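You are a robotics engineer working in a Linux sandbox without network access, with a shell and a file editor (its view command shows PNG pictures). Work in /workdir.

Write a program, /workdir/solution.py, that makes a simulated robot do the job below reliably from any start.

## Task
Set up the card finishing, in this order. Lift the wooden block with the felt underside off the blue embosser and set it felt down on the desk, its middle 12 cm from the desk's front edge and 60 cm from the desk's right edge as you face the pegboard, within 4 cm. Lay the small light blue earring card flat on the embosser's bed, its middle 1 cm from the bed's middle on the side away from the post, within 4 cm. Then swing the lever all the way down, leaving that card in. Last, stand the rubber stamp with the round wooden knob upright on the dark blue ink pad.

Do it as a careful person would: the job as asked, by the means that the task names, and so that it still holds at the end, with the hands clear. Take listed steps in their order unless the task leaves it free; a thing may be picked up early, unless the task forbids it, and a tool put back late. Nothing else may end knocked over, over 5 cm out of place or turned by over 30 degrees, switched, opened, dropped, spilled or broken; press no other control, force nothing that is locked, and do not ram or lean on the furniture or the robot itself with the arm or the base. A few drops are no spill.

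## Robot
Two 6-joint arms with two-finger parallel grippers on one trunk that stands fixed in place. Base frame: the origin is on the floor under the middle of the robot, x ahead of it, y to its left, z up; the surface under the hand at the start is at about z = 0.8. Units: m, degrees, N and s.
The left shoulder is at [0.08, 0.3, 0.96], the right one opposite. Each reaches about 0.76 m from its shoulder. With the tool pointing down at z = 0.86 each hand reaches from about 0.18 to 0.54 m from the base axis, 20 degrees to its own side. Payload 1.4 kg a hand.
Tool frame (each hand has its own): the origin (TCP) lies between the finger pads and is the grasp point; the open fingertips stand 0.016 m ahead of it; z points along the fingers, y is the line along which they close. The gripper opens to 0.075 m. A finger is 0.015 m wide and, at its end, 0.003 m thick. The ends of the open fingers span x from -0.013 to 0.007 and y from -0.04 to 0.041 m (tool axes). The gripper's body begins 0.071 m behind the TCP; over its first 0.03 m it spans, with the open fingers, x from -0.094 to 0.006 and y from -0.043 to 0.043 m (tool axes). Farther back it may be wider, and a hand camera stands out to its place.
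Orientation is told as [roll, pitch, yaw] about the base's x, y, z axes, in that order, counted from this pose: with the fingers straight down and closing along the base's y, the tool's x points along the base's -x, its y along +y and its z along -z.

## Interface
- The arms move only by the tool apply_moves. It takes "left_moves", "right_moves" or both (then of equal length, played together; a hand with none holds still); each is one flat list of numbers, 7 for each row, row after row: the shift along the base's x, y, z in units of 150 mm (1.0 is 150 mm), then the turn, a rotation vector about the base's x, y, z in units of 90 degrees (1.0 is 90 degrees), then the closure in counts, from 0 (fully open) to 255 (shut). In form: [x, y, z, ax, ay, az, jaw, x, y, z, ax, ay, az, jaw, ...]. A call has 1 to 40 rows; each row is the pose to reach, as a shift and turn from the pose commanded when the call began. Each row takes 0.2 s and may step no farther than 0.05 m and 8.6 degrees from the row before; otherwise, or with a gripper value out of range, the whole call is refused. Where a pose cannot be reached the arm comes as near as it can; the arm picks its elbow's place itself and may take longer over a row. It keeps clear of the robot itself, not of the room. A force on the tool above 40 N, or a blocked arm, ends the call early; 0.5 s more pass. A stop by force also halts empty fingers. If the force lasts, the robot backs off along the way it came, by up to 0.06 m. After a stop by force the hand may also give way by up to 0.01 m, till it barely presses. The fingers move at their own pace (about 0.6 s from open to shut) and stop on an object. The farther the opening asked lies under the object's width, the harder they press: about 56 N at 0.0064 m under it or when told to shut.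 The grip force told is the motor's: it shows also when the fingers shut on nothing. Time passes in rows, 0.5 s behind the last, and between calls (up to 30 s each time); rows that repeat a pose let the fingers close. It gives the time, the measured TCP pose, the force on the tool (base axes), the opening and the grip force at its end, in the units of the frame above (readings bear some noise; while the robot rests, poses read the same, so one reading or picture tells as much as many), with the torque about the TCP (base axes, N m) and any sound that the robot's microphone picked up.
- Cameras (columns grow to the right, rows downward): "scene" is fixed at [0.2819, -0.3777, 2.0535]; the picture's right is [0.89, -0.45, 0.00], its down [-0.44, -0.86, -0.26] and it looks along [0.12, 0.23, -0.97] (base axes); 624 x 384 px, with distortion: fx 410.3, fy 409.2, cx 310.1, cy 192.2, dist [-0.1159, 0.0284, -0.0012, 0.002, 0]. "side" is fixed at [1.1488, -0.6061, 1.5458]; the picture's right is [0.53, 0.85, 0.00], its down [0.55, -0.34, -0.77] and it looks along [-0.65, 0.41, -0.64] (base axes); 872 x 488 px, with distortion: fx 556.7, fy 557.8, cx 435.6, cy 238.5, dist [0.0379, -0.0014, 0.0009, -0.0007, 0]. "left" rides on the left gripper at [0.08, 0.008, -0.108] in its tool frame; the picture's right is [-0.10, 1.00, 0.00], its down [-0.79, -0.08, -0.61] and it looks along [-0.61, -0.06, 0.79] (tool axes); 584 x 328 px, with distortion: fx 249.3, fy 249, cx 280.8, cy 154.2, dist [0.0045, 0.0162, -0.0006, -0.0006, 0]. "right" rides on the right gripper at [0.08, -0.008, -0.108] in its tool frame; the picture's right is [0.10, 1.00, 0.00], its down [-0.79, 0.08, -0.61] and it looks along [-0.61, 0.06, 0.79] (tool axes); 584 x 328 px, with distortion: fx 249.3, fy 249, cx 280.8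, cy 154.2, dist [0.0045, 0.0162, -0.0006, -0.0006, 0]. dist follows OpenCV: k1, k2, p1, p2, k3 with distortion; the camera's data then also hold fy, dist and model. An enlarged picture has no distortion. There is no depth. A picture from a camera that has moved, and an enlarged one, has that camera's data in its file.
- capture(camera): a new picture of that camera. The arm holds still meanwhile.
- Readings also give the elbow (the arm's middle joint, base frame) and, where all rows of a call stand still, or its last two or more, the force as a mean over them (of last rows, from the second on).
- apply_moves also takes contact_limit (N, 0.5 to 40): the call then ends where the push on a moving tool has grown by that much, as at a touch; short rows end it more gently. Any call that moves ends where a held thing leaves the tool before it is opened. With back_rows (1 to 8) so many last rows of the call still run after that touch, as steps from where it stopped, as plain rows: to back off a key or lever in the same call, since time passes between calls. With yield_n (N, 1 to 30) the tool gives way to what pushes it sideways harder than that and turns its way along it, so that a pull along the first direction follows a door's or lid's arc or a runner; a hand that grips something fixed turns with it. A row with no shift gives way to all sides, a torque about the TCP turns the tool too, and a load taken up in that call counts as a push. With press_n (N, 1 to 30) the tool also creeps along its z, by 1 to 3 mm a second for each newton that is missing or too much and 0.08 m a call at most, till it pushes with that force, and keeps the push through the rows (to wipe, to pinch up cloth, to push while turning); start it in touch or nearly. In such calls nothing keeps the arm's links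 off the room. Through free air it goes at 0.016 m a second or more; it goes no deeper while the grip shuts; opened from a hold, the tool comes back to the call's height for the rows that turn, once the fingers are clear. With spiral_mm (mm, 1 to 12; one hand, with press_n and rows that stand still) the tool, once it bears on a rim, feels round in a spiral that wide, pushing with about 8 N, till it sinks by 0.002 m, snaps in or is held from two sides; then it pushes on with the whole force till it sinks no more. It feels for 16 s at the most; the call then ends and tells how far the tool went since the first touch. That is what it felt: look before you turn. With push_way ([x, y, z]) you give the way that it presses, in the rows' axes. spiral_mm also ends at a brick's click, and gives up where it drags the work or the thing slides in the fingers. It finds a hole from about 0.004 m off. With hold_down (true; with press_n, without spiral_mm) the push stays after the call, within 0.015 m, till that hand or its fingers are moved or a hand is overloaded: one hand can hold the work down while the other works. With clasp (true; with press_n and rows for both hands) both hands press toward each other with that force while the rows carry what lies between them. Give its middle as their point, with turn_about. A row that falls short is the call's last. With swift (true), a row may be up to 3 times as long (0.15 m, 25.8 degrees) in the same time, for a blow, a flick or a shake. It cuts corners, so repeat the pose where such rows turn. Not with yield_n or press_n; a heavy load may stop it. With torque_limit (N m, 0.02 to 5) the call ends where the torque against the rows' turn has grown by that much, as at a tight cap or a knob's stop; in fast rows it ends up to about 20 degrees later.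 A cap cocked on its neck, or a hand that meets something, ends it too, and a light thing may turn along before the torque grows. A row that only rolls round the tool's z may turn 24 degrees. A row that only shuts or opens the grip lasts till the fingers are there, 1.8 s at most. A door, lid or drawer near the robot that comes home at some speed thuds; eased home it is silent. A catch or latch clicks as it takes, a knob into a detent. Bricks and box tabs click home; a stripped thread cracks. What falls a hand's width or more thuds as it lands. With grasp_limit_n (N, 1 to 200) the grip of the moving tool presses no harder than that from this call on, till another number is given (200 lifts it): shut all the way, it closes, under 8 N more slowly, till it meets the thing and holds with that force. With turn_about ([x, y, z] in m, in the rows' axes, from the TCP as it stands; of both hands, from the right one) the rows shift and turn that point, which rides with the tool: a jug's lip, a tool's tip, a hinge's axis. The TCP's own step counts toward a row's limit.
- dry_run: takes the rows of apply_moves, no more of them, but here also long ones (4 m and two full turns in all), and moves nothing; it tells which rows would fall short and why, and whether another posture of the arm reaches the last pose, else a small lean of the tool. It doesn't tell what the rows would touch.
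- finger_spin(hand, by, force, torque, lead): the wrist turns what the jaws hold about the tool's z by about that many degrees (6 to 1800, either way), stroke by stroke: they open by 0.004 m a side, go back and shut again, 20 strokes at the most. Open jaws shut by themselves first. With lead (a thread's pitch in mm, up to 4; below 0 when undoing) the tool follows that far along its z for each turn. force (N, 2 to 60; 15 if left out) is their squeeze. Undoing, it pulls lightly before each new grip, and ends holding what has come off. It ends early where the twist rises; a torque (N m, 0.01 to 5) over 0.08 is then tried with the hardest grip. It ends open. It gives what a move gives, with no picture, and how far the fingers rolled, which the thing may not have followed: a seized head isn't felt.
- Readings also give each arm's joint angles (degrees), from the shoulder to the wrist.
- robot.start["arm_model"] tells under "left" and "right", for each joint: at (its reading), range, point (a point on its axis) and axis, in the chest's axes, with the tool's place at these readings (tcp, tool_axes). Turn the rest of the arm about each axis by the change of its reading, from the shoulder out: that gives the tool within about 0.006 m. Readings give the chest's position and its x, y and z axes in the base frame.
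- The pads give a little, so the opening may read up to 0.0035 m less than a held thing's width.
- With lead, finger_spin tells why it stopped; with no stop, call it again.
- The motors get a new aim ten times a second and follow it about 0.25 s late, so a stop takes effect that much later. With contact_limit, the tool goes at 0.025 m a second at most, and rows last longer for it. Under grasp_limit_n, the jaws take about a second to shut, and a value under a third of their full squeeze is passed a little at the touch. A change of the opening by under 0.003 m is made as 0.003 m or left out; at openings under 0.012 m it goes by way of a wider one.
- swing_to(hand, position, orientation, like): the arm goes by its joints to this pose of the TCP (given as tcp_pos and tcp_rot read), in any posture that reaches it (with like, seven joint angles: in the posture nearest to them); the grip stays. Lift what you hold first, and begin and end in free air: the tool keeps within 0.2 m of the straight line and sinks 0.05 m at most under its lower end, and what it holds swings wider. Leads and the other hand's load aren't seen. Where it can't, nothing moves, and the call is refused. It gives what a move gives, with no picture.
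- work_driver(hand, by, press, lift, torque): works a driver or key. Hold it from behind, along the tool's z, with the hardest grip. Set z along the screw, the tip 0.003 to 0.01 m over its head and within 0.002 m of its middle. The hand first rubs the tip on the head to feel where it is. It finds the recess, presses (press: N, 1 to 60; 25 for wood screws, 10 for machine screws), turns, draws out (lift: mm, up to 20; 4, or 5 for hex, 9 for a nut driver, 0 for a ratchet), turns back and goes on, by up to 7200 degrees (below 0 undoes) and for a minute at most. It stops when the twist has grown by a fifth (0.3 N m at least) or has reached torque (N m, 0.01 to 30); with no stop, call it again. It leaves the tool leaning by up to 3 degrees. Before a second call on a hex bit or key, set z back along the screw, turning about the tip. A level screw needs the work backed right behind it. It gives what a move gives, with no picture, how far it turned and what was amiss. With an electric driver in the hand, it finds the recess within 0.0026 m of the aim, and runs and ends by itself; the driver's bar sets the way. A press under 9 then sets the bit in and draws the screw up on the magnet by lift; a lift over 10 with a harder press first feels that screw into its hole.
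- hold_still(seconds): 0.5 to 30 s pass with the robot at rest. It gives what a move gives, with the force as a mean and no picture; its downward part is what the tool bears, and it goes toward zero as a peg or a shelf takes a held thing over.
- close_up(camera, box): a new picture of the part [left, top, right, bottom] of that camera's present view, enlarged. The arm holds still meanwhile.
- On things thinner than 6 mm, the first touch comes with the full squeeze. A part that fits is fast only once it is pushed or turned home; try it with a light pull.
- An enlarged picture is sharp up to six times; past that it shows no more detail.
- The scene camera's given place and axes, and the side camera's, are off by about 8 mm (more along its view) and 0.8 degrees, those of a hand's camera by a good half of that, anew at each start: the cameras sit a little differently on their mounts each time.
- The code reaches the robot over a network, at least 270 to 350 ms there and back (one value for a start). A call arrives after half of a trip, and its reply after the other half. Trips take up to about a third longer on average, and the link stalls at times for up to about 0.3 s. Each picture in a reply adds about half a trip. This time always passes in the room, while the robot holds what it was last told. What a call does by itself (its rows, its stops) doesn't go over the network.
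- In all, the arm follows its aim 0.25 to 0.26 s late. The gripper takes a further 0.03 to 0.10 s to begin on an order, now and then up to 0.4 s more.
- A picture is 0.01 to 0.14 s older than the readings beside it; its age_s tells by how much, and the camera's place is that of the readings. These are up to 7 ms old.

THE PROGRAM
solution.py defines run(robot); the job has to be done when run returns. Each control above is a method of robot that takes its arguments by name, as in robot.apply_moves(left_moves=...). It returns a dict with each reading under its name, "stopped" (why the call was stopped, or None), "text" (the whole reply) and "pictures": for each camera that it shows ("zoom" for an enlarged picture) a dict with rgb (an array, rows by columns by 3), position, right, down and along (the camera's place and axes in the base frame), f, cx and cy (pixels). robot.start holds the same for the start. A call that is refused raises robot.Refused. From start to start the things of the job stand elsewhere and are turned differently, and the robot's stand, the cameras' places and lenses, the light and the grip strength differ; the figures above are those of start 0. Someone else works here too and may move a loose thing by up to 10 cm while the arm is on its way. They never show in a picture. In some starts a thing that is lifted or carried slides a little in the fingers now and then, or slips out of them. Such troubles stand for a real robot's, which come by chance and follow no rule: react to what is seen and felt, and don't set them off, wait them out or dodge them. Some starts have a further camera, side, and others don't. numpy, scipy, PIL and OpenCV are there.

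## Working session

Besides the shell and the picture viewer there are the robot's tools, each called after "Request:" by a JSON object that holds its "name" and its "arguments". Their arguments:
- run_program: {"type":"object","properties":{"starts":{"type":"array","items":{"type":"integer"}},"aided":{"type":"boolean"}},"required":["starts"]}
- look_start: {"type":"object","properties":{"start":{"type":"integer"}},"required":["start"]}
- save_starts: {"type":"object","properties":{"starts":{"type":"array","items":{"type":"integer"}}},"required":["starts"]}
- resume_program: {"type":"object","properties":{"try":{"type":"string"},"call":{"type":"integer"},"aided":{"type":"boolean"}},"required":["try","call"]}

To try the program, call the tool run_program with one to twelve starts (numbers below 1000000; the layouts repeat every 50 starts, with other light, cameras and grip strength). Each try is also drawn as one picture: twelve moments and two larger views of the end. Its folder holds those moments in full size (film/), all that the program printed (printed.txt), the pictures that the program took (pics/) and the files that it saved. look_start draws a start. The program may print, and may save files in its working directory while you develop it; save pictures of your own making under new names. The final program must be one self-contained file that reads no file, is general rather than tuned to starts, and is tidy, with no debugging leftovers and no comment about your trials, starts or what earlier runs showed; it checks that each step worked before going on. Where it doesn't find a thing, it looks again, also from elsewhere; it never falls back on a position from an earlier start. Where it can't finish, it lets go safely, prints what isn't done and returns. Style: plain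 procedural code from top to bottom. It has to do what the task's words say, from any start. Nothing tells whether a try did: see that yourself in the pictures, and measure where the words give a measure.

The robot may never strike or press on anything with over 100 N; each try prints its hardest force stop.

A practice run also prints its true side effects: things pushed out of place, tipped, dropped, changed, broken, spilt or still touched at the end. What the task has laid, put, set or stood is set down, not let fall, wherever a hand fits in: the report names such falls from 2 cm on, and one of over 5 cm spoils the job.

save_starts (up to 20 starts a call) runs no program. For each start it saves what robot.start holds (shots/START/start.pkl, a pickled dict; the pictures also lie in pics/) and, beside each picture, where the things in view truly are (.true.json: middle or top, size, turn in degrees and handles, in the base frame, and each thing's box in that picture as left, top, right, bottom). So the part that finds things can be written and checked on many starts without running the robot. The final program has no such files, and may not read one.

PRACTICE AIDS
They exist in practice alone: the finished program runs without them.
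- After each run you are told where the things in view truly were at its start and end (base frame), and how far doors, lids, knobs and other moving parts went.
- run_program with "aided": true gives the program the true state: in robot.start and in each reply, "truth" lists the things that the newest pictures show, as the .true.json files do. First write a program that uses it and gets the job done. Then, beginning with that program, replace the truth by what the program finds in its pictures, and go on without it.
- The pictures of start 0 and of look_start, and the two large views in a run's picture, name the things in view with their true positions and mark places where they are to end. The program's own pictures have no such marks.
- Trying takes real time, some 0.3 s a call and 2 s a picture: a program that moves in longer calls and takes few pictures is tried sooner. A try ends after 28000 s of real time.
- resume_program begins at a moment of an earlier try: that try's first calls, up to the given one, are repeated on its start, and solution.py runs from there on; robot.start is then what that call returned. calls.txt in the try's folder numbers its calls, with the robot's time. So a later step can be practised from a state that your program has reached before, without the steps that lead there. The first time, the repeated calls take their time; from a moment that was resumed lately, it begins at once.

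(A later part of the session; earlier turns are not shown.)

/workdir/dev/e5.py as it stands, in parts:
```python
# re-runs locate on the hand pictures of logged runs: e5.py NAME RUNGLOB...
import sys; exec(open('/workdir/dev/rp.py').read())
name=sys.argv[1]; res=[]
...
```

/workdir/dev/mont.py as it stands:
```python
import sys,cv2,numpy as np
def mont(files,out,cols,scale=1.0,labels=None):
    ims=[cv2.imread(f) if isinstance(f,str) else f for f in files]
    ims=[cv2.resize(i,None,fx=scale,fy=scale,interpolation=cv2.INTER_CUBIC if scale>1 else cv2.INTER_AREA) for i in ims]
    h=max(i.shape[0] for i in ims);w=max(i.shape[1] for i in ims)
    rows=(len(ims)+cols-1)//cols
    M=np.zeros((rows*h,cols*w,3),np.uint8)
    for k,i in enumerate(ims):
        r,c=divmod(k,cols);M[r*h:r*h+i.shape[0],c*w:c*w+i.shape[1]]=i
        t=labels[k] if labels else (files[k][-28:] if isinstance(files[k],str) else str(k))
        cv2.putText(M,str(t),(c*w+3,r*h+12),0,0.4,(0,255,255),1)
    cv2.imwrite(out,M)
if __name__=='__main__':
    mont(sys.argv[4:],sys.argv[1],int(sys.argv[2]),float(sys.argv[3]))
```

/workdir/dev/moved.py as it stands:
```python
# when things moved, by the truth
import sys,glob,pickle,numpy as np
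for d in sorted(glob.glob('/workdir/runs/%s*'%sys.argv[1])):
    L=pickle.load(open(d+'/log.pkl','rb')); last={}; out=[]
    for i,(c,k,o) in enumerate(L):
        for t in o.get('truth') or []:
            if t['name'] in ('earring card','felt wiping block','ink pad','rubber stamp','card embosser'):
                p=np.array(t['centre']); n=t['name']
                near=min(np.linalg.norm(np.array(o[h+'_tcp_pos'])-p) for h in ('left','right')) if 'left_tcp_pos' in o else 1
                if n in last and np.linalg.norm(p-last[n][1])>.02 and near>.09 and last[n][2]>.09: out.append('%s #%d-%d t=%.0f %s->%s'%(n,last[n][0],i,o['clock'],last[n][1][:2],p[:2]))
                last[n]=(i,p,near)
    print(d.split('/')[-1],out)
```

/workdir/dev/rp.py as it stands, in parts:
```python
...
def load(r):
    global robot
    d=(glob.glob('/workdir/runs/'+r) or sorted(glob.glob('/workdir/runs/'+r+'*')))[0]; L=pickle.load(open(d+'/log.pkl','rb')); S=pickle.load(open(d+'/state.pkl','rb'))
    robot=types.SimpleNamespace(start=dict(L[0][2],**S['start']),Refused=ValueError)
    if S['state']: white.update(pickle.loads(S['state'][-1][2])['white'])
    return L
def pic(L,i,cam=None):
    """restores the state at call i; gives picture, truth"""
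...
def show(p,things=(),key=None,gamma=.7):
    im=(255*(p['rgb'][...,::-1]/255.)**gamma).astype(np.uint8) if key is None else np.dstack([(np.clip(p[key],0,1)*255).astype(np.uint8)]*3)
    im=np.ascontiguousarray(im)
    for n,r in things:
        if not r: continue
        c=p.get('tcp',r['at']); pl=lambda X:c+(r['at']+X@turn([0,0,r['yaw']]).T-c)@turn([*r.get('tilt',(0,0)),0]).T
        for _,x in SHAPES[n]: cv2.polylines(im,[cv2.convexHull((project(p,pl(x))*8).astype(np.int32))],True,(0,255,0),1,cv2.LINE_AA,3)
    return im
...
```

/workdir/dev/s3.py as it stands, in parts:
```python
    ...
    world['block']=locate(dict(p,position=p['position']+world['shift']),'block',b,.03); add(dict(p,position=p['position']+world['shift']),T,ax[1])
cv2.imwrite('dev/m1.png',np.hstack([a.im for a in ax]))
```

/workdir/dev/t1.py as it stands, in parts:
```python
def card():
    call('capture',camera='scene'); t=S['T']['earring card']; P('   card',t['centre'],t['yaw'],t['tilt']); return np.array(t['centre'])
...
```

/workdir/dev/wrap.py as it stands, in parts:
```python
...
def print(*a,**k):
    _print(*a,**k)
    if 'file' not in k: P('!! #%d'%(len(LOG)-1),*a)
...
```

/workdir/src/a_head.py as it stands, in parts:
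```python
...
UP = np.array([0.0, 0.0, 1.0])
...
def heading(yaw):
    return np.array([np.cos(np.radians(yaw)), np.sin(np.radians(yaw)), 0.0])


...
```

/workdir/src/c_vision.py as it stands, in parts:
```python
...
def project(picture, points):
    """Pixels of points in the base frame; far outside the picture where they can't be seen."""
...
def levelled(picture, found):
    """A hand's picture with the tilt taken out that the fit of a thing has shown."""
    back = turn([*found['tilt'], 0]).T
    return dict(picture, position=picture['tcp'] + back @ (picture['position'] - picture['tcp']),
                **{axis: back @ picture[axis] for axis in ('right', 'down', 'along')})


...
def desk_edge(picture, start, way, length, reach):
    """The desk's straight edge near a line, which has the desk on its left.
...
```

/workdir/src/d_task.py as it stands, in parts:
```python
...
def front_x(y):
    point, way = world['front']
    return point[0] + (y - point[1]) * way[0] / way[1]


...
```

Request:
{"name": "run_program", "arguments": {"starts": [3,1,4,11,6,7,9,16], "aided": true}}

```text
start 3: the program ran to its end; ended at 494 s after 213 calls; force stops 0; side effects: none; picture: runs/033_start3/film.png
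truly, at the start (base frame, m): felt wiping block middle [0.495, -0.045, 0.829], turned -90.0 degrees; desk front top [0.43, -0.05, 0.8], turned -90.0 degrees; earring card middle [0.444, -0.157, 0.8], turned 168.0 degrees; embosser bed top [0.51, 0.0, 0.812], turned -90.0 degrees; embosser lever middle [0.534, 0.0, 0.88], turned to -0.0 degrees (shut 0.0, open 45.0); rubber stamp middle [0.49, 0.245, 0.839], turned -92.0 degrees; ink pad middle [0.411, 0.194, 0.807], turned 165.0 degrees; blue jar lid middle [0.615, 0.315, 0.867], turned -90.0 degrees; blue bead jar middle [0.615, 0.315, 0.835], turned -90.0 degrees; red jar lid middle [0.615, 0.24, 0.867], turned -90.0 degrees; red bead jar middle [0.615, 0.24, 0.835], turned -90.0 degrees; white jar lid middle [0.615, 0.39, 0.867], turned -90.0 degrees; white bead jar middle [0.615, 0.39, 0.835], turned -90.0 degrees; bangle middle [0.62, 0.48, 0.803], turned -90.0 degrees; index card middle [0.615, -0.52, 0.801], turned -90.0 degrees; card embosser middle [0.515, 0.0, 0.821], turned -90.0 degrees
truly, at the end (base frame, m): felt wiping block middle [0.387, -0.258, 0.817], turned -91.0 degrees; desk front top [0.43, -0.05, 0.8], turned -90.0 degrees; earring card middle [0.505, -0.001, 0.812], turned -155.0 degrees; embosser bed top [0.51, 0.0, 0.812], turned -90.0 degrees; embosser lever middle [0.534, 0.0, 0.88], turned to -0.0 degrees (shut 0.0, open 45.0); rubber stamp middle [0.421, 0.196, 0.854], turned -18.0 degrees; ink pad middle [0.411, 0.194, 0.807], turned 165.0 degrees
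truly, parts that move: embosser lever turns from 0 (shut) to 45 (open) degrees: -0 at the start, -0 to 43.6 on the way, -0 at the end; wide shallow drawer slides from 0 (shut) to 360 (open) mm: 0 at the start, 0 to 0 on the way, 0 at the end; right top drawer slides from 0 (shut) to 360 (open) mm: 0 at the start, 0 to 0 on the way, 0 at the end; tare key slides from 0 (shut) to 2 (open) mm: -0 at the start, -0 to -0 on the way, -0 at the end; right middle drawer slides from 0 (shut) to 360 (open) mm: 0 at the start, 0 to 0 on the way, 0 at the end; counter zero key slides from 0 (shut) to 2 (open) mm: -0 at the start, -0 to -0 on the way, -0 at the end; counter plus key slides from 0 (shut) to 2 (open) mm: -0 at the start, -0 to -0 on the way, -0 at the end; mirror light key slides from 0 (shut) to 2 (open) mm: -0 at the start, -0 to -0 on the way, -0 at the end
move_block: stopped in row 11 (right hand): the held thing left the tool; the commanded pose is now the measured one
All done.

start 1: the program ran to its end; ended at 586 s after 242 calls; force stops 0; side effects: none; picture: runs/033_start1/film.png
truly, at the start (base frame, m): felt wiping block middle [0.495, -0.045, 0.829], turned -90.0 degrees; desk front top [0.43, -0.05, 0.8], turned -90.0 degrees; earring card middle [0.378, -0.147, 0.8], turned 137.0 degrees; embosser bed top [0.51, 0.0, 0.812], turned -90.0 degrees; embosser lever middle [0.534, 0.0, 0.88], turned to -0.0 degrees (shut 0.0, open 45.0); rubber stamp middle [0.538, 0.29, 0.839], turned 129.0 degrees; ink pad middle [0.371, 0.124, 0.807], turned -175.0 degrees; blue jar lid middle [0.615, 0.315, 0.867], turned -90.0 degrees; blue bead jar middle [0.615, 0.315, 0.835], turned -90.0 degrees; red jar lid middle [0.615,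 0.24, 0.867], turned -90.0 degrees; red bead jar middle [0.615, 0.24, 0.835], turned -90.0 degrees; white jar lid middle [0.615, 0.39, 0.867], turned -90.0 degrees; white bead jar middle [0.615, 0.39, 0.835], turned -90.0 degrees; bangle middle [0.62, 0.48, 0.803], turned -90.0 degrees; index card middle [0.615, -0.52, 0.801], turned -90.0 degrees; card embosser middle [0.515, 0.0, 0.821], turned -90.0 degrees
truly, at the end (base frame, m): felt wiping block middle [0.402, -0.241, 0.817], turned -91.0 degrees; desk front top [0.43, -0.05, 0.8], turned -90.0 degrees; earring card middle [0.52, 0.017, 0.812], turned 171.0 degrees; embosser bed top [0.529, 0.015, 0.812], turned -94.0 degrees; embosser lever middle [0.553, 0.013, 0.88], turned to -0.0 degrees (shut 0.0, open 45.0); rubber stamp middle [0.384, 0.123, 0.854], turned -176.0 degrees; ink pad middle [0.371, 0.124, 0.807], turned -175.0 degrees
truly, parts that move: embosser lever turns from 0 (shut) to 45 (open) degrees: -0 at the start, -0 to 43.5 on the way, -0 at the end; tare key slides from 0 (shut) to 2 (open) mm: -0 at the start, -0 to -0 on the way, -0 at the end; wide shallow drawer slides from 0 (shut) to 360 (open) mm: 0 at the start, 0 to 0 on the way, 0 at the end; counter plus key slides from 0 (shut) to 2 (open) mm: -0 at the start, -0 to -0 on the way, -0 at the end; counter zero key slides from 0 (shut) to 2 (open) mm: -0 at the start, -0 to -0 on the way, -0 at the end; right top drawer slides from 0 (shut) to 360 (open) mm: 0 at the start, 0 to 0 on the way, 0 at the end; right middle drawer slides from 0 (shut) to 360 (open) mm: 0 at the start, 0 to 0 on the way, 0 at the end; mirror light key slides from 0 (shut) to 2 (open) mm: -0 at the start, -0 to -0 on the way, -0 at the end
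swing_lever: stopped in row 7 (right hand): the arm was blocked (hand on something outside); the commanded pose is now the measured one
All done.

start 4: the program ran to its end; ended at 454 s after 194 calls; force stops 0; side effects: none; picture: runs/033_start4/film.png
truly, at the start (base frame, m): felt wiping block middle [0.495, -0.095, 0.829], turned -90.0 degrees; desk front top [0.43, -0.1, 0.8], turned -90.0 degrees; earring card middle [0.336, -0.148, 0.8], turned 51.0 degrees; embosser bed top [0.51, -0.05, 0.812], turned -90.0 degrees; embosser lever middle [0.534, -0.05, 0.88], turned to -0.0 degrees (shut 0.0, open 45.0); rubber stamp middle [0.513, 0.225, 0.839], turned 8.0 degrees; ink pad middle [0.322, -0.014, 0.807], turned -100.0 degrees; blue jar lid middle [0.615, 0.265, 0.867], turned -90.0 degrees; white jar lid middle [0.615, 0.34, 0.867], turned -90.0 degrees; blue bead jar middle [0.615, 0.265, 0.835], turned -90.0 degrees; white bead jar middle [0.615, 0.34, 0.835], turned -90.0 degrees; red jar lid middle [0.615, 0.19, 0.867], turned -90.0 degrees; red bead jar middle [0.615, 0.19, 0.835], turned -90.0 degrees; bangle middle [0.62, 0.43, 0.803], turned -90.0 degrees; card embosser middle [0.515, -0.05, 0.821], turned -90.0 degrees; wide shallow drawer middle [0.493, -0.089, 0.698], slid to 0.0 (shut 0.0, open 0.36)
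truly, at the end (base frame, m): felt wiping block middle [0.409, -0.291, 0.817], turned -91.0 degrees; desk front top [0.43, -0.1, 0.8], turned -90.0 degrees; earring card middle [0.507, -0.052, 0.812], turned 77.0 degrees; embosser bed top [0.51, -0.05, 0.812], turned -90.0 degrees; embosser lever middle [0.534, -0.05, 0.88], turned to -0.0 degrees (shut 0.0, open 45.0); rubber stamp middle [0.327, -0.015, 0.854], turned 81.0 degrees; ink pad middle [0.322, -0.014, 0.807], turned -100.0 degrees
truly, parts that move: embosser lever turns from 0 (shut) to 45 (open) degrees: -0 at the start, -0 to 43.4 on the way, -0 at the end; wide shallow drawer slides from 0 (shut) to 360 (open) mm: 0 at the start, 0 to 0 on the way, 0 at the end; right top drawer slides from 0 (shut) to 360 (open) mm: 0 at the start, 0 to 0 on the way, 0 at the end; tare key slides from 0 (shut) to 2 (open) mm: -0 at the start, -0 to -0 on the way, -0 at the end; right middle drawer slides from 0 (shut) to 360 (open) mm: 0 at the start, 0 to 0 on the way, 0 at the end; counter plus key slides from 0 (shut) to 2 (open) mm: -0 at the start, -0 to -0 on the way, -0 at the end; counter zero key slides from 0 (shut) to 2 (open) mm: -0 at the start, -0 to -0 on the way, -0 at the end; mirror light key slides from 0 (shut) to 2 (open) mm: -0 at the start, -0 to -0 on the way, -0 at the end
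All done.

start 11: the program ran to its end; ended at 430 s after 180 calls; force stops 0; side effects: none; picture: runs/033_start11/film.png
truly, at the start (base frame, m): felt wiping block middle [0.495, 0.005, 0.829], turned -90.0 degrees; desk front top [0.43, 0.0, 0.8], turned -90.0 degrees; earring card middle [0.554, -0.076, 0.8], turned -8.0 degrees; embosser bed top [0.51, 0.05, 0.812], turned -90.0 degrees; embosser lever middle [0.534, 0.05, 0.88], turned to -0.0 degrees (shut 0.0, open 45.0); rubber stamp middle [0.49, 0.356, 0.839], turned -1.0 degrees; ink pad middle [0.367, 0.106, 0.807], turned -140.0 degrees; red jar lid middle [0.615, 0.29, 0.867], turned -90.0 degrees; red bead jar middle [0.615, 0.29, 0.835], turned -90.0 degrees; blue jar lid middle [0.615, 0.365, 0.867], turned -90.0 degrees; blue bead jar middle [0.615, 0.365, 0.835], turned -90.0 degrees; white jar lid middle [0.615, 0.44, 0.867], turned -90.0 degrees; white bead jar middle [0.615, 0.44, 0.835], turned -90.0 degrees; card embosser middle [0.515, 0.05, 0.821], turned -90.0 degrees; index card middle [0.615, -0.47, 0.801], turned -90.0 degrees; bangle middle [0.62, 0.53, 0.803], turned -90.0 degrees
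truly, at the end (base frame, m): felt wiping block middle [0.407, -0.222, 0.817], turned -91.0 degrees; desk front top [0.43, 0.0, 0.8], turned -90.0 degrees; earring card middle [0.496, 0.046, 0.812], turned 37.0 degrees; embosser bed top [0.51, 0.05, 0.812], turned -90.0 degrees; embosser lever middle [0.534, 0.05, 0.88], turned to -0.0 degrees (shut 0.0, open 45.0); rubber stamp middle [0.376, 0.111, 0.854], turned 38.0 degrees; ink pad middle [0.367, 0.106, 0.807], turned -140.0 degrees
truly, parts that move: embosser lever turns from 0 (shut) to 45 (open) degrees: -0 at the start, -0 to 43.8 on the way, -0 at the end; right top drawer slides from 0 (shut) to 360 (open) mm: 0 at the start, 0 to 0 on the way, 0 at the end; wide shallow drawer slides from 0 (shut) to 360 (open) mm: 0 at the start, 0 to 0 on the way, 0 at the end; counter plus key slides from 0 (shut) to 2 (open) mm: -0 at the start, -0 to -0 on the way, -0 at the end; tare key slides from 0 (shut) to 2 (open) mm: -0 at the start, -0 to -0 on the way, -0 at the end; counter zero key slides from 0 (shut) to 2 (open) mm: -0 at the start, -0 to -0 on the way, -0 at the end; right middle drawer slides from 0 (shut) to 360 (open) mm: 0 at the start, 0 to 0 on the way, 0 at the end; mirror head turns from 0 (shut) to 35 (open) degrees: 0 at the start, 0 to 0 on the way, 0 at the end
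All done.

start 6: the program ran to its end; ended at 898 s after 369 calls; force stops 0; side effects: card blue on the floor; card blue was dropped, not set down; picture: runs/033_start6/film.png
truly, at the start (base frame, m): felt wiping block middle [0.495, -0.045, 0.829], turned -90.0 degrees; desk front top [0.43, -0.05, 0.8], turned -90.0 degrees; earring card middle [0.396, -0.075, 0.8], turned -175.0 degrees; embosser bed top [0.51, 0.0, 0.812], turned -90.0 degrees; embosser lever middle [0.534, 0.0, 0.88], turned to -0.0 degrees (shut 0.0, open 45.0); rubber stamp middle [0.537, 0.234, 0.839], turned -124.0 degrees; ink pad middle [0.354, 0.095, 0.807], turned 6.0 degrees; blue jar lid middle [0.615, 0.315, 0.867], turned -90.0 degrees; blue bead jar middle [0.615, 0.315, 0.835], turned -90.0 degrees; red jar lid middle [0.615, 0.24, 0.867], turned -90.0 degrees; red bead jar middle [0.615, 0.24, 0.835], turned -90.0 degrees; white jar lid middle [0.615, 0.39, 0.867], turned -90.0 degrees; white bead jar middle [0.615, 0.39, 0.835], turned -90.0 degrees; bangle middle [0.62, 0.48, 0.803], turned -90.0 degrees; index card middle [0.615, -0.52, 0.801], turned -90.0 degrees; card embosser middle [0.515, 0.0, 0.821], turned -90.0 degrees
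truly, at the end (base frame, m): felt wiping block middle [0.499, -0.31, 0.817], turned -87.0 degrees; desk front top [0.43, -0.05, 0.8], turned -90.0 degrees; earring card middle [-0.144, -0.838, 0.0], turned -26.0 degrees; embosser bed top [0.51, 0.0, 0.812], turned -90.0 degrees; embosser lever middle [0.534, 0.0, 0.88], turned to -0.0 degrees (shut 0.0, open 45.0); rubber stamp middle [0.537, 0.234, 0.839], turned -124.0 degrees; ink pad middle [0.354, 0.095, 0.807], turned 6.0 degrees
truly, parts that move: embosser lever turns from 0 (shut) to 45 (open) degrees: -0 at the start, -0 to -0 on the way, -0 at the end; wide shallow drawer slides from 0 (shut) to 360 (open) mm: 0 at the start, 0 to 0 on the way, 0 at the end; tare key slides from 0 (shut) to 2 (open) mm: -0 at the start, -0 to -0 on the way, -0 at the end; right top drawer slides from 0 (shut) to 360 (open) mm: 0 at the start, 0 to 0 on the way, 0 at the end; counter plus key slides from 0 (shut) to 2 (open) mm: -0 at the start, -0 to -0 on the way, -0 at the end; counter zero key slides from 0 (shut) to 2 (open) mm: -0 at the start, -0 to -0 on the way, -0 at the end; right middle drawer slides from 0 (shut) to 360 (open) mm: 0 at the start, 0 to 0 on the way, 0 at the end; mirror light key slides from 0 (shut) to 2 (open) mm: -0 at the start, -0 to -0 on the way, -0 at the end
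lay_card: no sight of the card
lay_card: no sight of the card
lay_card: no sight of the card
lay_card: no sight of the card
lay_card: no sight of the card
Not done: lay the card on the bed, swing the lever down, stand the stamp on the ink pad, make sure of the block

start 7: the program ran to its end; ended at 569 s after 240 calls; force stops 0; side effects: none; picture: runs/033_start7/film.png
truly, at the start (base frame, m): felt wiping block middle [0.495, -0.045, 0.829], turned -90.0 degrees; desk front top [0.43, -0.05, 0.8], turned -90.0 degrees; earring card middle [0.509, -0.127, 0.8], turned -19.0 degrees; embosser bed top [0.51, 0.0, 0.812], turned -90.0 degrees; embosser lever middle [0.534, 0.0, 0.88], turned to -0.0 degrees (shut 0.0, open 45.0); rubber stamp middle [0.499, 0.289, 0.839], turned 167.0 degrees; ink pad middle [0.369, 0.056, 0.807], turned -140.0 degrees; blue jar lid middle [0.615, 0.315, 0.867], turned -90.0 degrees; red jar lid middle [0.615, 0.24, 0.867], turned -90.0 degrees; blue bead jar middle [0.615, 0.315, 0.835], turned -90.0 degrees; red bead jar middle [0.615, 0.24, 0.835], turned -90.0 degrees; white jar lid middle [0.615, 0.39, 0.867], turned -90.0 degrees; white bead jar middle [0.615, 0.39, 0.835], turned -90.0 degrees; bangle middle [0.62, 0.48, 0.803], turned -90.0 degrees; index card middle [0.615, -0.52, 0.801], turned -90.0 degrees; card embosser middle [0.515, 0.0, 0.821], turned -90.0 degrees
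truly, at the end (base frame, m): felt wiping block middle [0.404, -0.249, 0.817], turned -94.0 degrees; desk front top [0.43, -0.05, 0.8], turned -90.0 degrees; earring card middle [0.504, -0.001, 0.812], turned 14.0 degrees; embosser bed top [0.51, 0.0, 0.812], turned -90.0 degrees; embosser lever middle [0.534, 0.0, 0.88], turned to -0.0 degrees (shut 0.0, open 45.0); rubber stamp middle [0.382, 0.057, 0.854], turned -140.0 degrees; ink pad middle [0.369, 0.056, 0.807], turned -140.0 degrees
truly, parts that move: embosser lever turns from 0 (shut) to 45 (open) degrees: -0 at the start, -0 to 43.8 on the way, -0 at the end; wide shallow drawer slides from 0 (shut) to 360 (open) mm: 0 at the start, 0 to 0 on the way, 0 at the end; right top drawer slides from 0 (shut) to 360 (open) mm: 0 at the start, 0 to 0 on the way, 0 at the end; tare key slides from 0 (shut) to 2 (open) mm: -0 at the start, -0 to -0 on the way, -0 at the end; counter plus key slides from 0 (shut) to 2 (open) mm: -0 at the start, -0 to -0 on the way, -0 at the end; counter zero key slides from 0 (shut) to 2 (open) mm: -0 at the start, -0 to -0 on the way, -0 at the end; right middle drawer slides from 0 (shut) to 360 (open) mm: 0 at the start, 0 to 0 on the way, 0 at the end; mirror light key slides from 0 (shut) to 2 (open) mm: -0 at the start, -0 to -0 on the way, -0 at the end
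lay_card: no sight of the card
swing_lever: stopped in row 8 (right hand): the arm was blocked (hand on something outside); the commanded pose is now the measured one
All done.

start 9: the program ran to its end; ended at 640 s after 278 calls; force stops 0; side effects: none; picture: runs/033_start9/film.png
truly, at the start (base frame, m): felt wiping block middle [0.495, -0.095, 0.829], turned -90.0 degrees; desk front top [0.43, -0.1, 0.8], turned -90.0 degrees; earring card middle [0.541, -0.202, 0.8], turned 173.0 degrees; embosser bed top [0.51, -0.05, 0.812], turned -90.0 degrees; embosser lever middle [0.534, -0.05, 0.88], turned to -0.0 degrees (shut 0.0, open 45.0); rubber stamp middle [0.46, 0.168, 0.839], turned 133.0 degrees; ink pad middle [0.341, 0.008, 0.807], turned 97.0 degrees; blue jar lid middle [0.615, 0.265, 0.867], turned -90.0 degrees; white jar lid middle [0.615, 0.34, 0.867], turned -90.0 degrees; blue bead jar middle [0.615, 0.265, 0.835], turned -90.0 degrees; white bead jar middle [0.615, 0.34, 0.835], turned -90.0 degrees; red jar lid middle [0.615, 0.19, 0.867], turned -90.0 degrees; red bead jar middle [0.615, 0.19, 0.835], turned -90.0 degrees; bangle middle [0.62, 0.43, 0.803], turned -90.0 degrees; card embosser middle [0.515, -0.05, 0.821], turned -90.0 degrees; wide shallow drawer middle [0.493, -0.089, 0.698], slid to 0.0 (shut 0.0, open 0.36)
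truly, at the end (base frame, m): felt wiping block middle [0.403, -0.322, 0.817], turned -121.0 degrees; desk front top [0.43, -0.1, 0.8], turned -90.0 degrees; earring card middle [0.502, -0.05, 0.812], turned -146.0 degrees; embosser bed top [0.51, -0.05, 0.812], turned -90.0 degrees; embosser lever middle [0.534, -0.05, 0.88], turned to -0.0 degrees (shut 0.0, open 45.0); rubber stamp middle [0.344, -0.002, 0.854], turned 92.0 degrees; ink pad middle [0.341, 0.008, 0.807], turned 97.0 degrees
truly, parts that move: embosser lever turns from 0 (shut) to 45 (open) degrees: -0 at the start, -0 to 43.6 on the way, -0 at the end; wide shallow drawer slides from 0 (shut) to 360 (open) mm: 0 at the start, 0 to 0 on the way, 0 at the end; right top drawer slides from 0 (shut) to 360 (open) mm: 0 at the start, 0 to 0 on the way, 0 at the end; tare key slides from 0 (shut) to 2 (open) mm: -0 at the start, -0 to -0 on the way, -0 at the end; counter plus key slides from 0 (shut) to 2 (open) mm: -0 at the start, -0 to -0 on the way, -0 at the end; right middle drawer slides from 0 (shut) to 360 (open) mm: 0 at the start, 0 to 0 on the way, 0 at the end; counter zero key slides from 0 (shut) to 2 (open) mm: -0 at the start, -0 to -0 on the way, -0 at the end; mirror light key slides from 0 (shut) to 2 (open) mm: -0 at the start, -0 to -0 on the way, -0 at the end
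lay_card: no sight of the card
lay_card: no sight of the embosser
All done.

start 16: the program ran to its end; ended at 416 s after 174 calls; force stops 0; side effects: none; picture: runs/033_start16/film.png
truly, at the start (base frame, m): felt wiping block middle [0.445, -0.095, 0.829], turned -90.0 degrees; desk front top [0.38, -0.1, 0.8], turned -90.0 degrees; earring card middle [0.492, -0.292, 0.8], turned -86.0 degrees; embosser bed top [0.46, -0.05, 0.812], turned -90.0 degrees; embosser lever middle [0.484, -0.05, 0.88], turned to -0.0 degrees (shut 0.0, open 45.0); rubber stamp middle [0.479, 0.259, 0.839], turned 33.0 degrees; ink pad middle [0.353, 0.127, 0.807], turned -28.0 degrees; blue jar lid middle [0.565, 0.265, 0.867], turned -90.0 degrees; white jar lid middle [0.565, 0.34, 0.867], turned -90.0 degrees; blue bead jar middle [0.565, 0.265, 0.835], turned -90.0 degrees; white bead jar middle [0.565, 0.34, 0.835], turned -90.0 degrees; red jar lid middle [0.565, 0.19, 0.867], turned -90.0 degrees; red bead jar middle [0.565, 0.19, 0.835], turned -90.0 degrees; bangle middle [0.57, 0.43, 0.803], turned -90.0 degrees; card embosser middle [0.465, -0.05, 0.821], turned -90.0 degrees; bangle middle [0.57, 0.515, 0.803], turned -90.0 degrees
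truly, at the end (base frame, m): felt wiping block middle [0.351, -0.288, 0.817], turned -90.0 degrees; desk front top [0.38, -0.1, 0.8], turned -90.0 degrees; earring card middle [0.441, -0.046, 0.812], turned -50.0 degrees; embosser bed top [0.46, -0.05, 0.812], turned -90.0 degrees; embosser lever middle [0.484, -0.05, 0.88], turned to -0.0 degrees (shut 0.0, open 45.0); rubber stamp middle [0.359, 0.119, 0.854], turned -26.0 degrees; ink pad middle [0.353, 0.127, 0.807], turned -28.0 degrees
truly, parts that move: embosser lever turns from 0 (shut) to 45 (open) degrees: -0 at the start, -0 to 43.9 on the way, -0 at the end; wide shallow drawer slides from 0 (shut) to 360 (open) mm: 0 at the start, 0 to 0 on the way, 0 at the end; tare key slides from 0 (shut) to 2 (open) mm: -0 at the start, -0 to -0 on the way, -0 at the end; counter plus key slides from 0 (shut) to 2 (open) mm: -0 at the start, -0 to -0 on the way, -0 at the end; right top drawer slides from 0 (shut) to 360 (open) mm: 0 at the start, 0 to 0 on the way, 0 at the end; right middle drawer slides from 0 (shut) to 360 (open) mm: 0 at the start, 0 to 0 on the way, 0 at the end; mirror light key slides from 0 (shut) to 2 (open) mm: -0 at the start, -0 to -0 on the way, -0 at the end; spray bottle trigger turns from 0 (shut) to 20 (open) degrees: -0 at the start, -0 to -0 on the way, -0 at the end
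move_block: stopped in row 8 (right hand): the held thing left the tool; the commanded pose is now the measured one
All done.
```

```bash
cd /workdir; ls runs | tail -3; python3 dev/moved.py 033; for s in 6 7 9; do echo "--- $s"; cut -c1-130 runs/033_start$s/log.txt | grep -v "travel\|scene sees block NONE" | grep -m1 -B12 "no sight of the card"; done;  cut -c1-130 runs/033_start9/log.txt | grep -B12 "no sight of the emb"
```

```text
033_start6
033_start7
033_start9
033_start1 []
033_start11 []
033_start16 []
033_start3 []
033_start4 []
033_start6 []
033_start7 []
033_start9 []
--- 6
 #80 drag [344 -482 800] [-10 -112 0] card[335 -573 800] y179 t0
 #83 right sees card [333 -580 800] y-90 tilt 0 -0 a1.00 v0.95 err [-2 -7 0] yaw 1
== move_block #83 t=191
== slide_card_over_edge #87 t=199
 #88 grip 0.000 -> 0.0 38.1 
 #91 right sees card [336 -578 800] y-90 tilt -0 -0 a1.00 v0.86 err [1 -5 0] yaw 1
 #92 move [345 -580 824] err [-2 1 -1] 0 * 
 #103 drag [345 -578 800] [-39 -1 0] card[300 -572 800] y178 t0
 #106 right sees card [300 -578 801] y-91 tilt -0 0 a1.00 v1.00 err [0 -6 1] yaw 1
 #107 move [309 -578 825] err [-0 -0 1] 0 * 
 #118 drag [309 -576 801] [-13 -2 0] card[-144 -838 0] y-26 t180
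 #121 right sees card NONE
!! #121 lay_card: no sight of the card
--- 7
 #24 move [494 -48 859] err [1 -2 -0] 0 * block[494 -46 855] y-90 t1
 #25 move [405 -253 859] err [-2 -0 -1] 0  block[405 -247 827] y-90 t17
 #26 move [405 -253 847] err [-1 1 -0] 0 * block[405 -251 817] y-90 t1
 #27 move [405 -253 813] err [-1 3 28] 4  block[406 -250 817] y-91 t0
 #29 grip 0.065 -> 0.0648 0.0 block[406 -249 817] y-91 t0
== lay_card #35 t=96
== slide_card_near_edge #36 t=96
 #37 grip 0.000 -> 0.0 36.2 
 #40 right sees card [509 -127 798] y71 tilt -1 1 a1.00 v1.00 err [0 0 -2] yaw -0
 #41 move [510 -121 822] err [-2 -1 -2] 0 * 
 #49 drag [511 -121 798] [-36 -173 0] card[456 -143 800] y-19 t0
 #52 right sees card NONE
!! #52 lay_card: no sight of the card
--- 9
 #25 move [404 -322 858] err [-1 -1 -0] 1  block[403 -324 864] y-119 t4
 #27 move [404 -322 846] err [0 0 -0] 0 * block[404 -324 852] y-119 t3
 #28 move [404 -322 812] err [-3 1 -0] 1  block[400 -323 818] y-119 t2
 #29 move [404 -322 802] err [-1 2 9] 1  block[403 -322 818] y-120 t3
 #31 grip 0.065 -> 0.0644 0.1 block[403 -322 817] y-121 t0
== lay_card #36 t=98
== slide_card_near_edge #37 t=98
 #38 grip 0.000 -> 0.0 39.4 
 #41 right sees card [541 -204 796] y-96 tilt -2 3 a0.98 v1.00 err [0 -2 -4] yaw 1
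 #42 move [544 -199 820] err [-3 -2 -2] 1 * 
 #49 drag [544 -199 796] [-58 -136 0] card[470 -168 800] y174 t0
 #52 right sees card NONE
!! #52 lay_card: no sight of the card
 #123 right sees card [320 -588 796] y84 tilt 3 4 a1.00 v1.00 err [21 10 -4] yaw 1
 #124 move [254 -593 847] err [1 -0 -0] 0  
 #125 move [259 -596 802] err [0 -2 -0] 0 * 
 #126 move [294 -593 802] err [-1 2 -0] 0 * 
 #127 grip 0.000 -> 0.0 57.4 card[300 -598 806] y173 t12
 #128 move [299 -593 820] err [-1 3 -0] 1  card[304 -598 819] y173 t13
 #129 move [354 -593 837] err [0 -1 -0] 1  card[360 -603 835] y172 t22
== put_card_on_bed #129 t=290
 #130 move [430 -560 866] err [-1 0 1] 0  card[436 -575 863] y160 t41
 #131 move [471 -379 866] err [-1 0 -1] 0  card[481 -383 863] y179 t41
 #132 move [463 -143 871] err [-7 -0 -6] 1  card[466 -132 868] y-152 t35
 #133 right sees embosser NONE
!! #133 lay_card: no sight of the embosser
```

```bash
cd /workdir; for s in 1 7; do echo "--- $s"; cut -c1-150 runs/033_start$s/log.txt | sed -n '/== swing_lever/,/== stand_stamp/p' | grep -v "travel\|scene sees block NONE\|grip"; done
```

```text
--- 1
== swing_lever #147 t=333
 #150 scene sees card NONE
   push [502 12 981] | #152 true -0.0 [566 0] F [-4 -2 -2] dq [ 1 -1 -1] g 5.0 0
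 #154 right sees embosser [509 10 805] y2 tilt -0 -5 a0.82 v0.74 err [-6 10 5] yaw 2
 #156 move [497 5 977] err [-0 -1 2] 0 * 
 #157 right sees embosser [511 8 805] y3 tilt -0 -5 a0.80 v0.70 err [-4 8 5] yaw 3
 #161 move [499 3 968] err [0 0 2] 0 * 
 #162 right sees embosser [510 10 808] y2 tilt -0 -6 a0.80 v0.69 err [-5 10 8] yaw 2
 #163 move [498 4 955] err [-1 1 3] 0  
   push [495 6 939] | #164 true -0.0 [566 0] F [ 5  3 10] dq [2 1 3] g 5.0 0
   push [431 -27 802] | #166 true -0.0 [567 0] F [-2 -2  8] dq [ 2 -2  0] g 5.0 0
   REACHED False
 #172 right sees embosser [529 27 802] y-2 tilt -2 -5 a0.89 v0.93 err [-5 12 2] yaw 2
 #176 move [518 22 973] err [1 0 -1] 0 * 
 #177 right sees embosser [530 24 801] y-2 tilt -1 -5 a0.82 v0.66 err [-4 9 1] yaw 2
 #181 move [520 19 964] err [-1 1 -7] 1 * 
 #182 right sees embosser [529 27 803] y-2 tilt -1 -5 a0.76 v0.65 err [-5 12 3] yaw 2
 #183 move [518 22 950] err [-1 -1 8] 1  
   push [461 26 860] | #186 true 43.5 [584 11] F [-4 -3 24] dq [5 1 5] g 5.0 0
#187 STOPPED stopped in row 7 (right hand): the arm was blocked (hand on something outside); the commanded pose is now the measured one
!! #187 swing_lever: stopped in row 7 (right hand): the arm was blocked (hand on something outside); the commanded pose is now the measured one
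== let_go #187 t=440
== swing_lever #190 t=444
   push [98 -597 971] | #192 true -0.0 [584 11] F [ 0 -3  1] dq [-3  3 -4] g 5.0 0
 #194 scene sees card NONE
   push [520 34 979] | #196 true -0.0 [584 11] F [-4  2 -1] dq [0 0 0] g 5.3 0
 #198 left sees embosser [530 12 799] y-5 tilt 0 -0 a0.84 v0.94 err [-4 -3 -1] yaw -1
 #202 move [518 18 970] err [-1 -0 -3] 0 * 
 #203 left sees embosser [533 14 798] y-5 tilt -0 0 a0.84 v0.65 err [-1 -1 -2] yaw -1
 #206 move [521 20 962] err [-0 0 2] 0 * 
 #207 left sees embosser [534 16 799] y-4 tilt -0 0 a0.86 v0.63 err [0 1 -1] yaw -0
 #208 move [522 22 946] err [-1 -1 8] 1  
   push [463 25 858] | #211 true 43.3 [585 11] F [-5  3 24] dq [ 5 -1  6] g 5.0 0
   push [463 24 858] | #212 true 43.5 [585 11] F [ 0  0 26] dq [ 5 -1  6] g 5.0 0
   push [523 12 941] | #213 true -0.0 [585 11] F [-3  0 -3] dq [ 1 -1 -1] g 5.3 0
   REACHED True
== stand_stamp #215 t=519
--- 7
== swing_lever #160 t=362
 #163 scene sees card NONE
   push [504 -1 980] | #165 true -0.0 [566 0] F [-5 -3 -2] dq [ 0 -1  0] g 6.8 0
 #167 right sees embosser [513 -0 796] y-0 tilt 0 1 a0.82 v0.75 err [-2 -0 -4] yaw -0
 #169 move [501 -5 967] err [0 -1 1] 0 * 
 #170 right sees embosser [514 -2 800] y-1 tilt 0 0 a0.80 v0.62 err [-1 -2 0] yaw -1
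 #171 move [502 -7 963] err [-0 1 1] 0 * 
 #172 right sees embosser [513 -2 802] y-1 tilt 0 -0 a0.81 v0.60 err [-2 -2 2] yaw -1
 #173 move [502 -7 949] err [-1 1 9] 1  
   REACHED False
 #179 right sees embosser [512 1 801] y-0 tilt -0 0 a0.80 v0.71 err [-3 1 1] yaw -0
 #181 move [503 -4 972] err [1 -0 -2] 0 * 
 #182 right sees embosser [512 0 801] y-1 tilt 0 0 a0.80 v0.64 err [-3 0 1] yaw -1
 #184 move [503 -5 964] err [-1 -1 1] 0 * 
 #185 right sees embosser [513 -1 801] y-1 tilt 0 0 a0.76 v0.62 err [-2 -1 1] yaw -1
 #186 move [504 -5 948] err [-1 -1 4] 0  
   push [502 -5 934] | #187 true -0.0 [566 0] F [3 1 9] dq [1 3 3] g 6.0 4
   push [445 -6 858] | #189 true 43.8 [566 0] F [-3 -2 23] dq [ 4 -1  6] g 5.2 0
#190 STOPPED stopped in row 8 (right hand): the arm was blocked (hand on something outside); the commanded pose is now the measured one
!! #190 swing_lever: stopped in row 8 (right hand): the arm was blocked (hand on something outside); the commanded pose is now the measured one
== let_go #190 t=436
#193 STOPPED stopped (right hand): the held thing left the tool; the commanded pose is now the measured one
== swing_lever #193 t=439
   push [112 -598 982] | #195 true -0.0 [566 0] F [ 1 -3  2] dq [ 0  0 -1] g 5.2 0
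 #197 scene sees card NONE
   push [503 -1 978] | #199 true -0.0 [566 0] F [-5 -2 -1] dq [-1  0  0] g 5.2 0
 #201 right sees embosser [513 0 797] y-0 tilt 0 1 a0.83 v0.73 err [-2 0 -3] yaw -0
 #202 move [501 -5 968] err [-1 1 -1] 0 * 
 #203 right sees embosser [514 -2 797] y-1 tilt 0 1 a0.76 v0.61 err [-1 -2 -3] yaw -1
 #204 move [503 -7 961] err [-1 1 1] 0 * 
 #205 right sees embosser [513 -2 802] y-2 tilt 0 0 a0.81 v0.62 err [-2 -2 2] yaw -2
 #206 move [502 -7 949] err [-0 2 3] 1  
   push [445 -2 858] | #209 true 43.8 [566 0] F [-3 -2 25] dq [ 4 -1  6] g 5.2 0
   push [445 -2 858] | #210 true 43.8 [566 0] F [-1 -1 25] dq [ 4 -1  6] g 5.2 0
   push [504 5 945] | #211 true -0.0 [566 0] F [10  3  1] dq [0 0 0] g 5.2 0
   REACHED True
== stand_stamp #213 t=500
```

```bash
cd /workdir; cat > dev/ed.py <<'E'
# desk edge in the slide_card_over_edge pictures of all runs, against the truth
import sys; exec(open('/workdir/dev/rp.py').read())
ims=[]; E=[]
for pat in sys.argv[1:]:
  for d in sorted(glob.glob('/workdir/runs/'+pat)):
    r=d.split('/')[-1]; L=load(r)
    for i,(n,k,o) in enumerate(L):
        if k.get('tag')!='slide_card_over_edge' or k.get('camera')!='right' or not k.get('found') or not k['found'][0][1]: continue
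        p,T=pic(L,i); card=k['found'][0][1]; lp=levelled(p,card)
        e=edge_at_card(p,card) if 'edge_at_card' in globals() else desk_edge(lp, np.array([front_x(card['at'][1]), card['at'][1] + 0.04, card['at'][2]]),heading(-90), 0.2, 0.045)
        tin=T['earring card']['centre'][0]-(T['desk front']['top'][0]-.14)
        ins=(card['at']-e[0])@np.cross(UP,e[1]) if e else np.nan
        E.append((ins-tin)*1e3)
        if not abs(ins-tin)<.0025:
            print(r,i,'true %.0f seen %.1f'%(tin*1e3,ins*1e3),e and e[1].round(3),'front %.0f'%(front_x(card['at'][1])*1e3),'card z %.0f'%(card['at'][2]*1e3),card['tilt'].round(1))
            im=show(p,[('card',card)])
            if e: cv2.polylines(im,[project(lp,e[0]+np.linspace(-.1,.1,9)[:,None]*e[1]).astype(np.int32)],False,(0,0,255),1)
            cv2.putText(im,'%s %d'%(r,i),(5,15),0,.5,(0,255,255)); ims.append(im)
print(len(E),np.round(E,1))
ims=ims[:4]+[np.zeros_like(ims[0])]*(len(ims[:4])%2) if ims else []
if ims: cv2.imwrite('dev/m1.png',np.vstack([np.hstack(ims[j:j+2]) for j in range(0,len(ims),2)]))
E
python3 dev/ed.py '03[013]*'
```

```text
030_start12 79 true 45 seen 11.0 [ 0.005 -1.     0.   ] front 232 card z 800 [-1.3  0. ]
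030_start12 93 true 14 seen 11.0 [ 0.016 -1.     0.   ] front 232 card z 801 [-1.6  0.6]
030_start12 157 true 55 seen 11.0 [ 0.009 -1.     0.   ] front 232 card z 801 [-2.2 -0.2]
030_start12 172 true 16 seen 11.0 [-0.012 -1.     0.   ] front 232 card z 801 [-1.7  0.6]
030_start12 187 true 15 seen 11.0 [-0.011 -1.     0.   ] front 232 card z 802 [-1.9  0.5]
030_start20 76 true 57 seen 6.0 [-0.077 -0.997  0.   ] front 249 card z 795 [1.5 1.3]
030_start20 136 true 64 seen 35.0 [-0.075 -0.997  0.   ] front 249 card z 795 [1.5 1.5]
030_start20 151 true 37 seen 6.0 [-0.073 -0.997  0.   ] front 249 card z 796 [1.6 1.3]
030_start8 74 true 64 seen 35.0 [ 0.048 -0.999  0.   ] front 333 card z 798 [-0.   0.6]
030_start8 89 true 38 seen 11.0 [ 0.055 -0.998  0.   ] front 333 card z 798 [-0.3  1.1]
030_start8 104 true 15 seen 11.0 [ 0.071 -0.997  0.   ] front 333 card z 798 [0.2 2.1]
030_start8 134 true 11 seen 14.4 [ 0.103 -0.995  0.   ] front 333 card z 798 [-0.2  2.1]
031_start11 80 true 49 seen 10.8 [ 0.015 -1.     0.   ] front 287 card z 799 [0.1 1.5]
031_start11 108 true 9 seen 13.6 [ 0.081 -0.997  0.   ] front 287 card z 799 [0.8 1.9]
031_start2 76 true 45 seen 11.0 [ 0.025 -1.     0.   ] front 284 card z 799 [0.8 1.9]
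031_start2 147 true 46 seen 10.9 [ 0.025 -1.     0.   ] front 284 card z 799 [0.5 2. ]
031_start21 73 true 50 seen 11.0 [-0.055 -0.999  0.   ] front 288 card z 801 [0.1 0. ]
031_start21 88 true 14 seen 11.3 [-0.019 -1.     0.   ] front 288 card z 800 [-0.4  0.6]
031_start3 94 true 27 seen 9.3 [-0.021 -1.     0.   ] front 266 card z 798 [-0.5  0.3]
031_start3 109 true 22 seen 10.3 [-0.02 -1.    0.  ] front 266 card z 799 [-0.6  0.5]
031_start39 78 true 47 seen 11.0 [ 0.032 -0.999  0.   ] front 235 card z 796 [-2.9  0.6]
031_start39 93 true 15 seen 11.0 [ 0.024 -1.     0.   ] front 235 card z 797 [-2.3  1.5]
031_start4 64 true 44 seen 11.0 [-0.012 -1.     0.   ] front 287 card z 795 [-0.2  2.3]
031_start4 77 true 17 seen 10.8 [ 0.008 -1.     0.   ] front 287 card z 795 [-0.3  3.1]
031_start4 213 true 50 seen nan None front 288 card z 796 [-1.3  1.8]
031_start4 231 true 50 seen 6.0 [-0.009 -1.     0.   ] front 288 card z 796 [-1.2  2. ]
031_start4 246 true 11 seen 7.8 [ 0.03 -1.    0.  ] front 288 card z 797 [-0.7  1.9]
031_start5 77 true 62 seen 35.0 [-0.063 -0.998  0.   ] front 295 card z 799 [-0.9  2.5]
031_start5 90 true 39 seen 10.9 [-0.054 -0.999  0.   ] front 295 card z 799 [-1.   2.7]
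031_start5 104 true 14 seen 11.0 [-0.019 -1.     0.   ] front 295 card z 799 [-1.   3.8]
031_start5 118 true 7 seen 11.7 [-0.016 -1.     0.   ] front 295 card z 799 [-1.7  3.5]
031_start5 170 true 85 seen 35.0 [-0.067 -0.998  0.   ] front 295 card z 799 [-0.9  2.3]
031_start5 183 true 41 seen 11.1 [-0.058 -0.998  0.   ] front 295 card z 799 [-1.   2.8]
031_start5 213 true 7 seen 12.4 [-0.015 -1.     0.   ] front 295 card z 799 [-1.7  3.4]
033_start1 91 true 57 seen 11.1 [ 0.07  -0.998  0.   ] front 285 card z 797 [-1.6  1.4]
033_start1 106 true 17 seen 10.8 [ 0.086 -0.996  0.   ] front 285 card z 796 [-2.1  2.5]
033_start11 90 true 49 seen 6.0 [ 0.012 -1.     0.   ] front 287 card z 799 [0.7 1. ]
033_start16 89 true 42 seen 11.0 [ 0.022 -1.     0.   ] front 231 card z 802 [ 0.9 -0.6]
033_start3 97 true 28 seen 11.0 [-0.021 -1.     0.   ] front 266 card z 800 [0.6 0.5]
033_start3 110 true 14 seen 11.1 [ 0.015 -1.     0.   ] front 266 card z 800 [-0.2  0.5]
033_start3 125 true 14 seen -0.8 [-0.005 -1.     0.   ] front 266 card z 800 [-0.1  0.5]
033_start4 83 true 50 seen 11.0 [-0.013 -1.     0.   ] front 287 card z 797 [0.4 2.2]
033_start4 96 true 15 seen 11.0 [-0.016 -1.     0.   ] front 287 card z 796 [-0.2  3.1]
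033_start6 91 true 45 seen 5.9 [ 0.021 -1.     0.   ] front 283 card z 800 [-0.1 -0.4]
033_start6 106 true 10 seen 0.8 [ 0.069 -0.998  0.   ] front 283 card z 801 [-0.1  0.1]
033_start7 106 true 46 seen 11.0 [ 0.001 -1.     0.   ] front 283 card z 800 [-0.   1.5]
033_start7 119 true 14 seen 4.8 [ 0.001 -1.     0.   ] front 283 card z 801 [0.1 2.1]
033_start9 102 true 50 seen 6.2 [ 0.025 -1.     0.   ] front 290 card z 800 [0.7 1.3]
033_start9 171 true 59 seen 35.0 [ 0.025 -1.     0.   ] front 290 card z 800 [0.9 1.7]
033_start9 186 true 37 seen 8.2 [ 0.021 -1.     0.   ] front 290 card z 800 [0.8 2.6]
72 [-34.   -3.    1.5 -44.   -5.   -4.   -0.3 -51.   -0.3 -29.  -31.    0.1 -29.  -27.   -4.   -1.    3.4 -38.2  -1.9   4.6 -34.   -0.3 -35.1   0.4 -39.   -2.7  -0.5 -17.7 -11.7 -36.   -4.   -1.    2.1
 -33.   -6.2  -1.    1.9   nan -44.   -3.2 -27.  -28.1  -3.    4.7 -50.  -29.9  -2.3   5.4 -45.9  -6.2   2.5 -43.    0.3 -31.    1.7 -17.   -2.9 -14.8   0.8 -39.   -4.    0.2 -39.1  -9.2 -35.   -9.2
   1.1 -43.8   0.2 -24.  -28.8   0.3]
```

View /workdir/dev/m1.png

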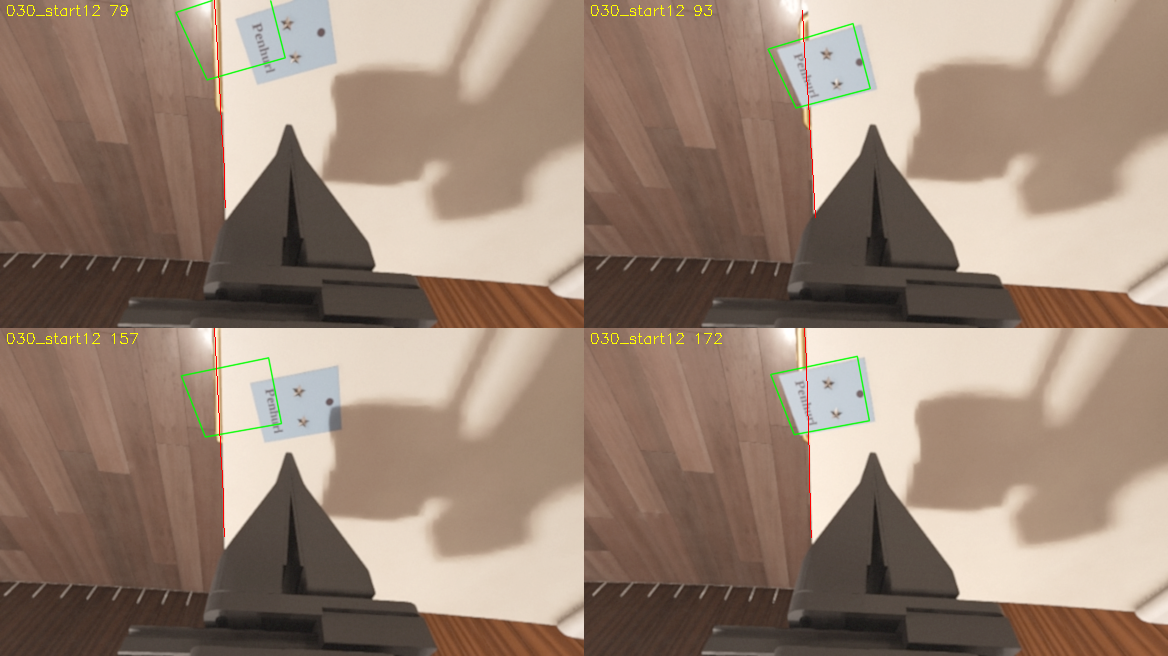

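```bash
cd /workdir; sed -i "s/card=k\['found'\]\[0\]\[1\]; lp=/card=locate(unhidden(p,'card'),'card',k['found'][0][2],.12); lp=/" dev/ed.py; python3 dev/ed.py '03[013]*' | cut -c1-400
```

```text
030_start12 79 true 45 seen 48.2 [ 0.005 -1.     0.   ] front 232 card z 800 [-1.3  0. ]
030_start8 119 true 12 seen 15.3 [ 0.089 -0.996  0.   ] front 333 card z 797 [0.2 2.2]
030_start8 134 true 11 seen 14.4 [ 0.103 -0.995  0.   ] front 333 card z 798 [-0.2  2.1]
031_start11 94 true 13 seen 17.9 [ 0.08  -0.997  0.   ] front 287 card z 800 [1.  1.8]
031_start11 108 true 9 seen 13.6 [ 0.081 -0.997  0.   ] front 287 card z 799 [0.8 1.9]
031_start21 88 true 14 seen 18.0 [-0.022 -1.     0.   ] front 288 card z 800 [-0.4  0.6]
031_start39 108 true 12 seen 14.9 [ 0.035 -0.999  0.   ] front 235 card z 797 [-2.1  1.7]
031_start4 92 true 12 seen 20.1 [-0.002 -1.     0.   ] front 287 card z 795 [-0.6  3.1]
031_start4 213 true 50 seen nan None front 288 card z 796 [-1.3  1.8]
031_start4 246 true 11 seen 22.0 [ 0.029 -1.     0.   ] front 288 card z 797 [-0.7  1.9]
031_start5 104 true 14 seen 18.7 [-0.019 -1.     0.   ] front 295 card z 799 [-1.   3.8]
031_start5 118 true 7 seen 11.7 [-0.016 -1.     0.   ] front 295 card z 799 [-1.7  3.5]
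031_start5 198 true 13 seen 18.2 [-0.02 -1.    0.  ] front 295 card z 799 [-1.1  3.5]
031_start5 213 true 7 seen 12.4 [-0.015 -1.     0.   ] front 295 card z 799 [-1.7  3.4]
033_start3 125 true 14 seen 26.9 [-0.034 -0.999  0.   ] front 266 card z 800 [-0.1  0.5]
033_start6 106 true 10 seen 21.2 [ 0.157 -0.988  0.   ] front 283 card z 801 [-0.1  0.1]
033_start7 119 true 14 seen 20.8 [ 0.089 -0.996  0.   ] front 283 card z 801 [0.1 2.1]
72 [ 3.2  2.4  1.5  1.9 -0.3 -0.4 -0.3  1.2 -0.3  0.6  0.4  0.1  0.7  0.2  2.2  3.3  3.4  0.4  4.9  4.6  0.7 -0.3  0.3  0.4 -0.1  4.  -0.5  0.5  0.2  2.4  1.4  2.9  2.1 -0.1  1.3  8.1  1.9  nan -0.1
 11.   0.1  1.3  4.7  4.7 -0.3  0.9  5.2  5.4  0.8  2.3  2.5  0.8  0.3  1.6  1.7  0.4  2.4 12.9  0.8 -0.2 -0.4  0.2  0.2 11.2  0.7  6.8  1.1  0.8  0.2  1.3 -0.   0.3]
```

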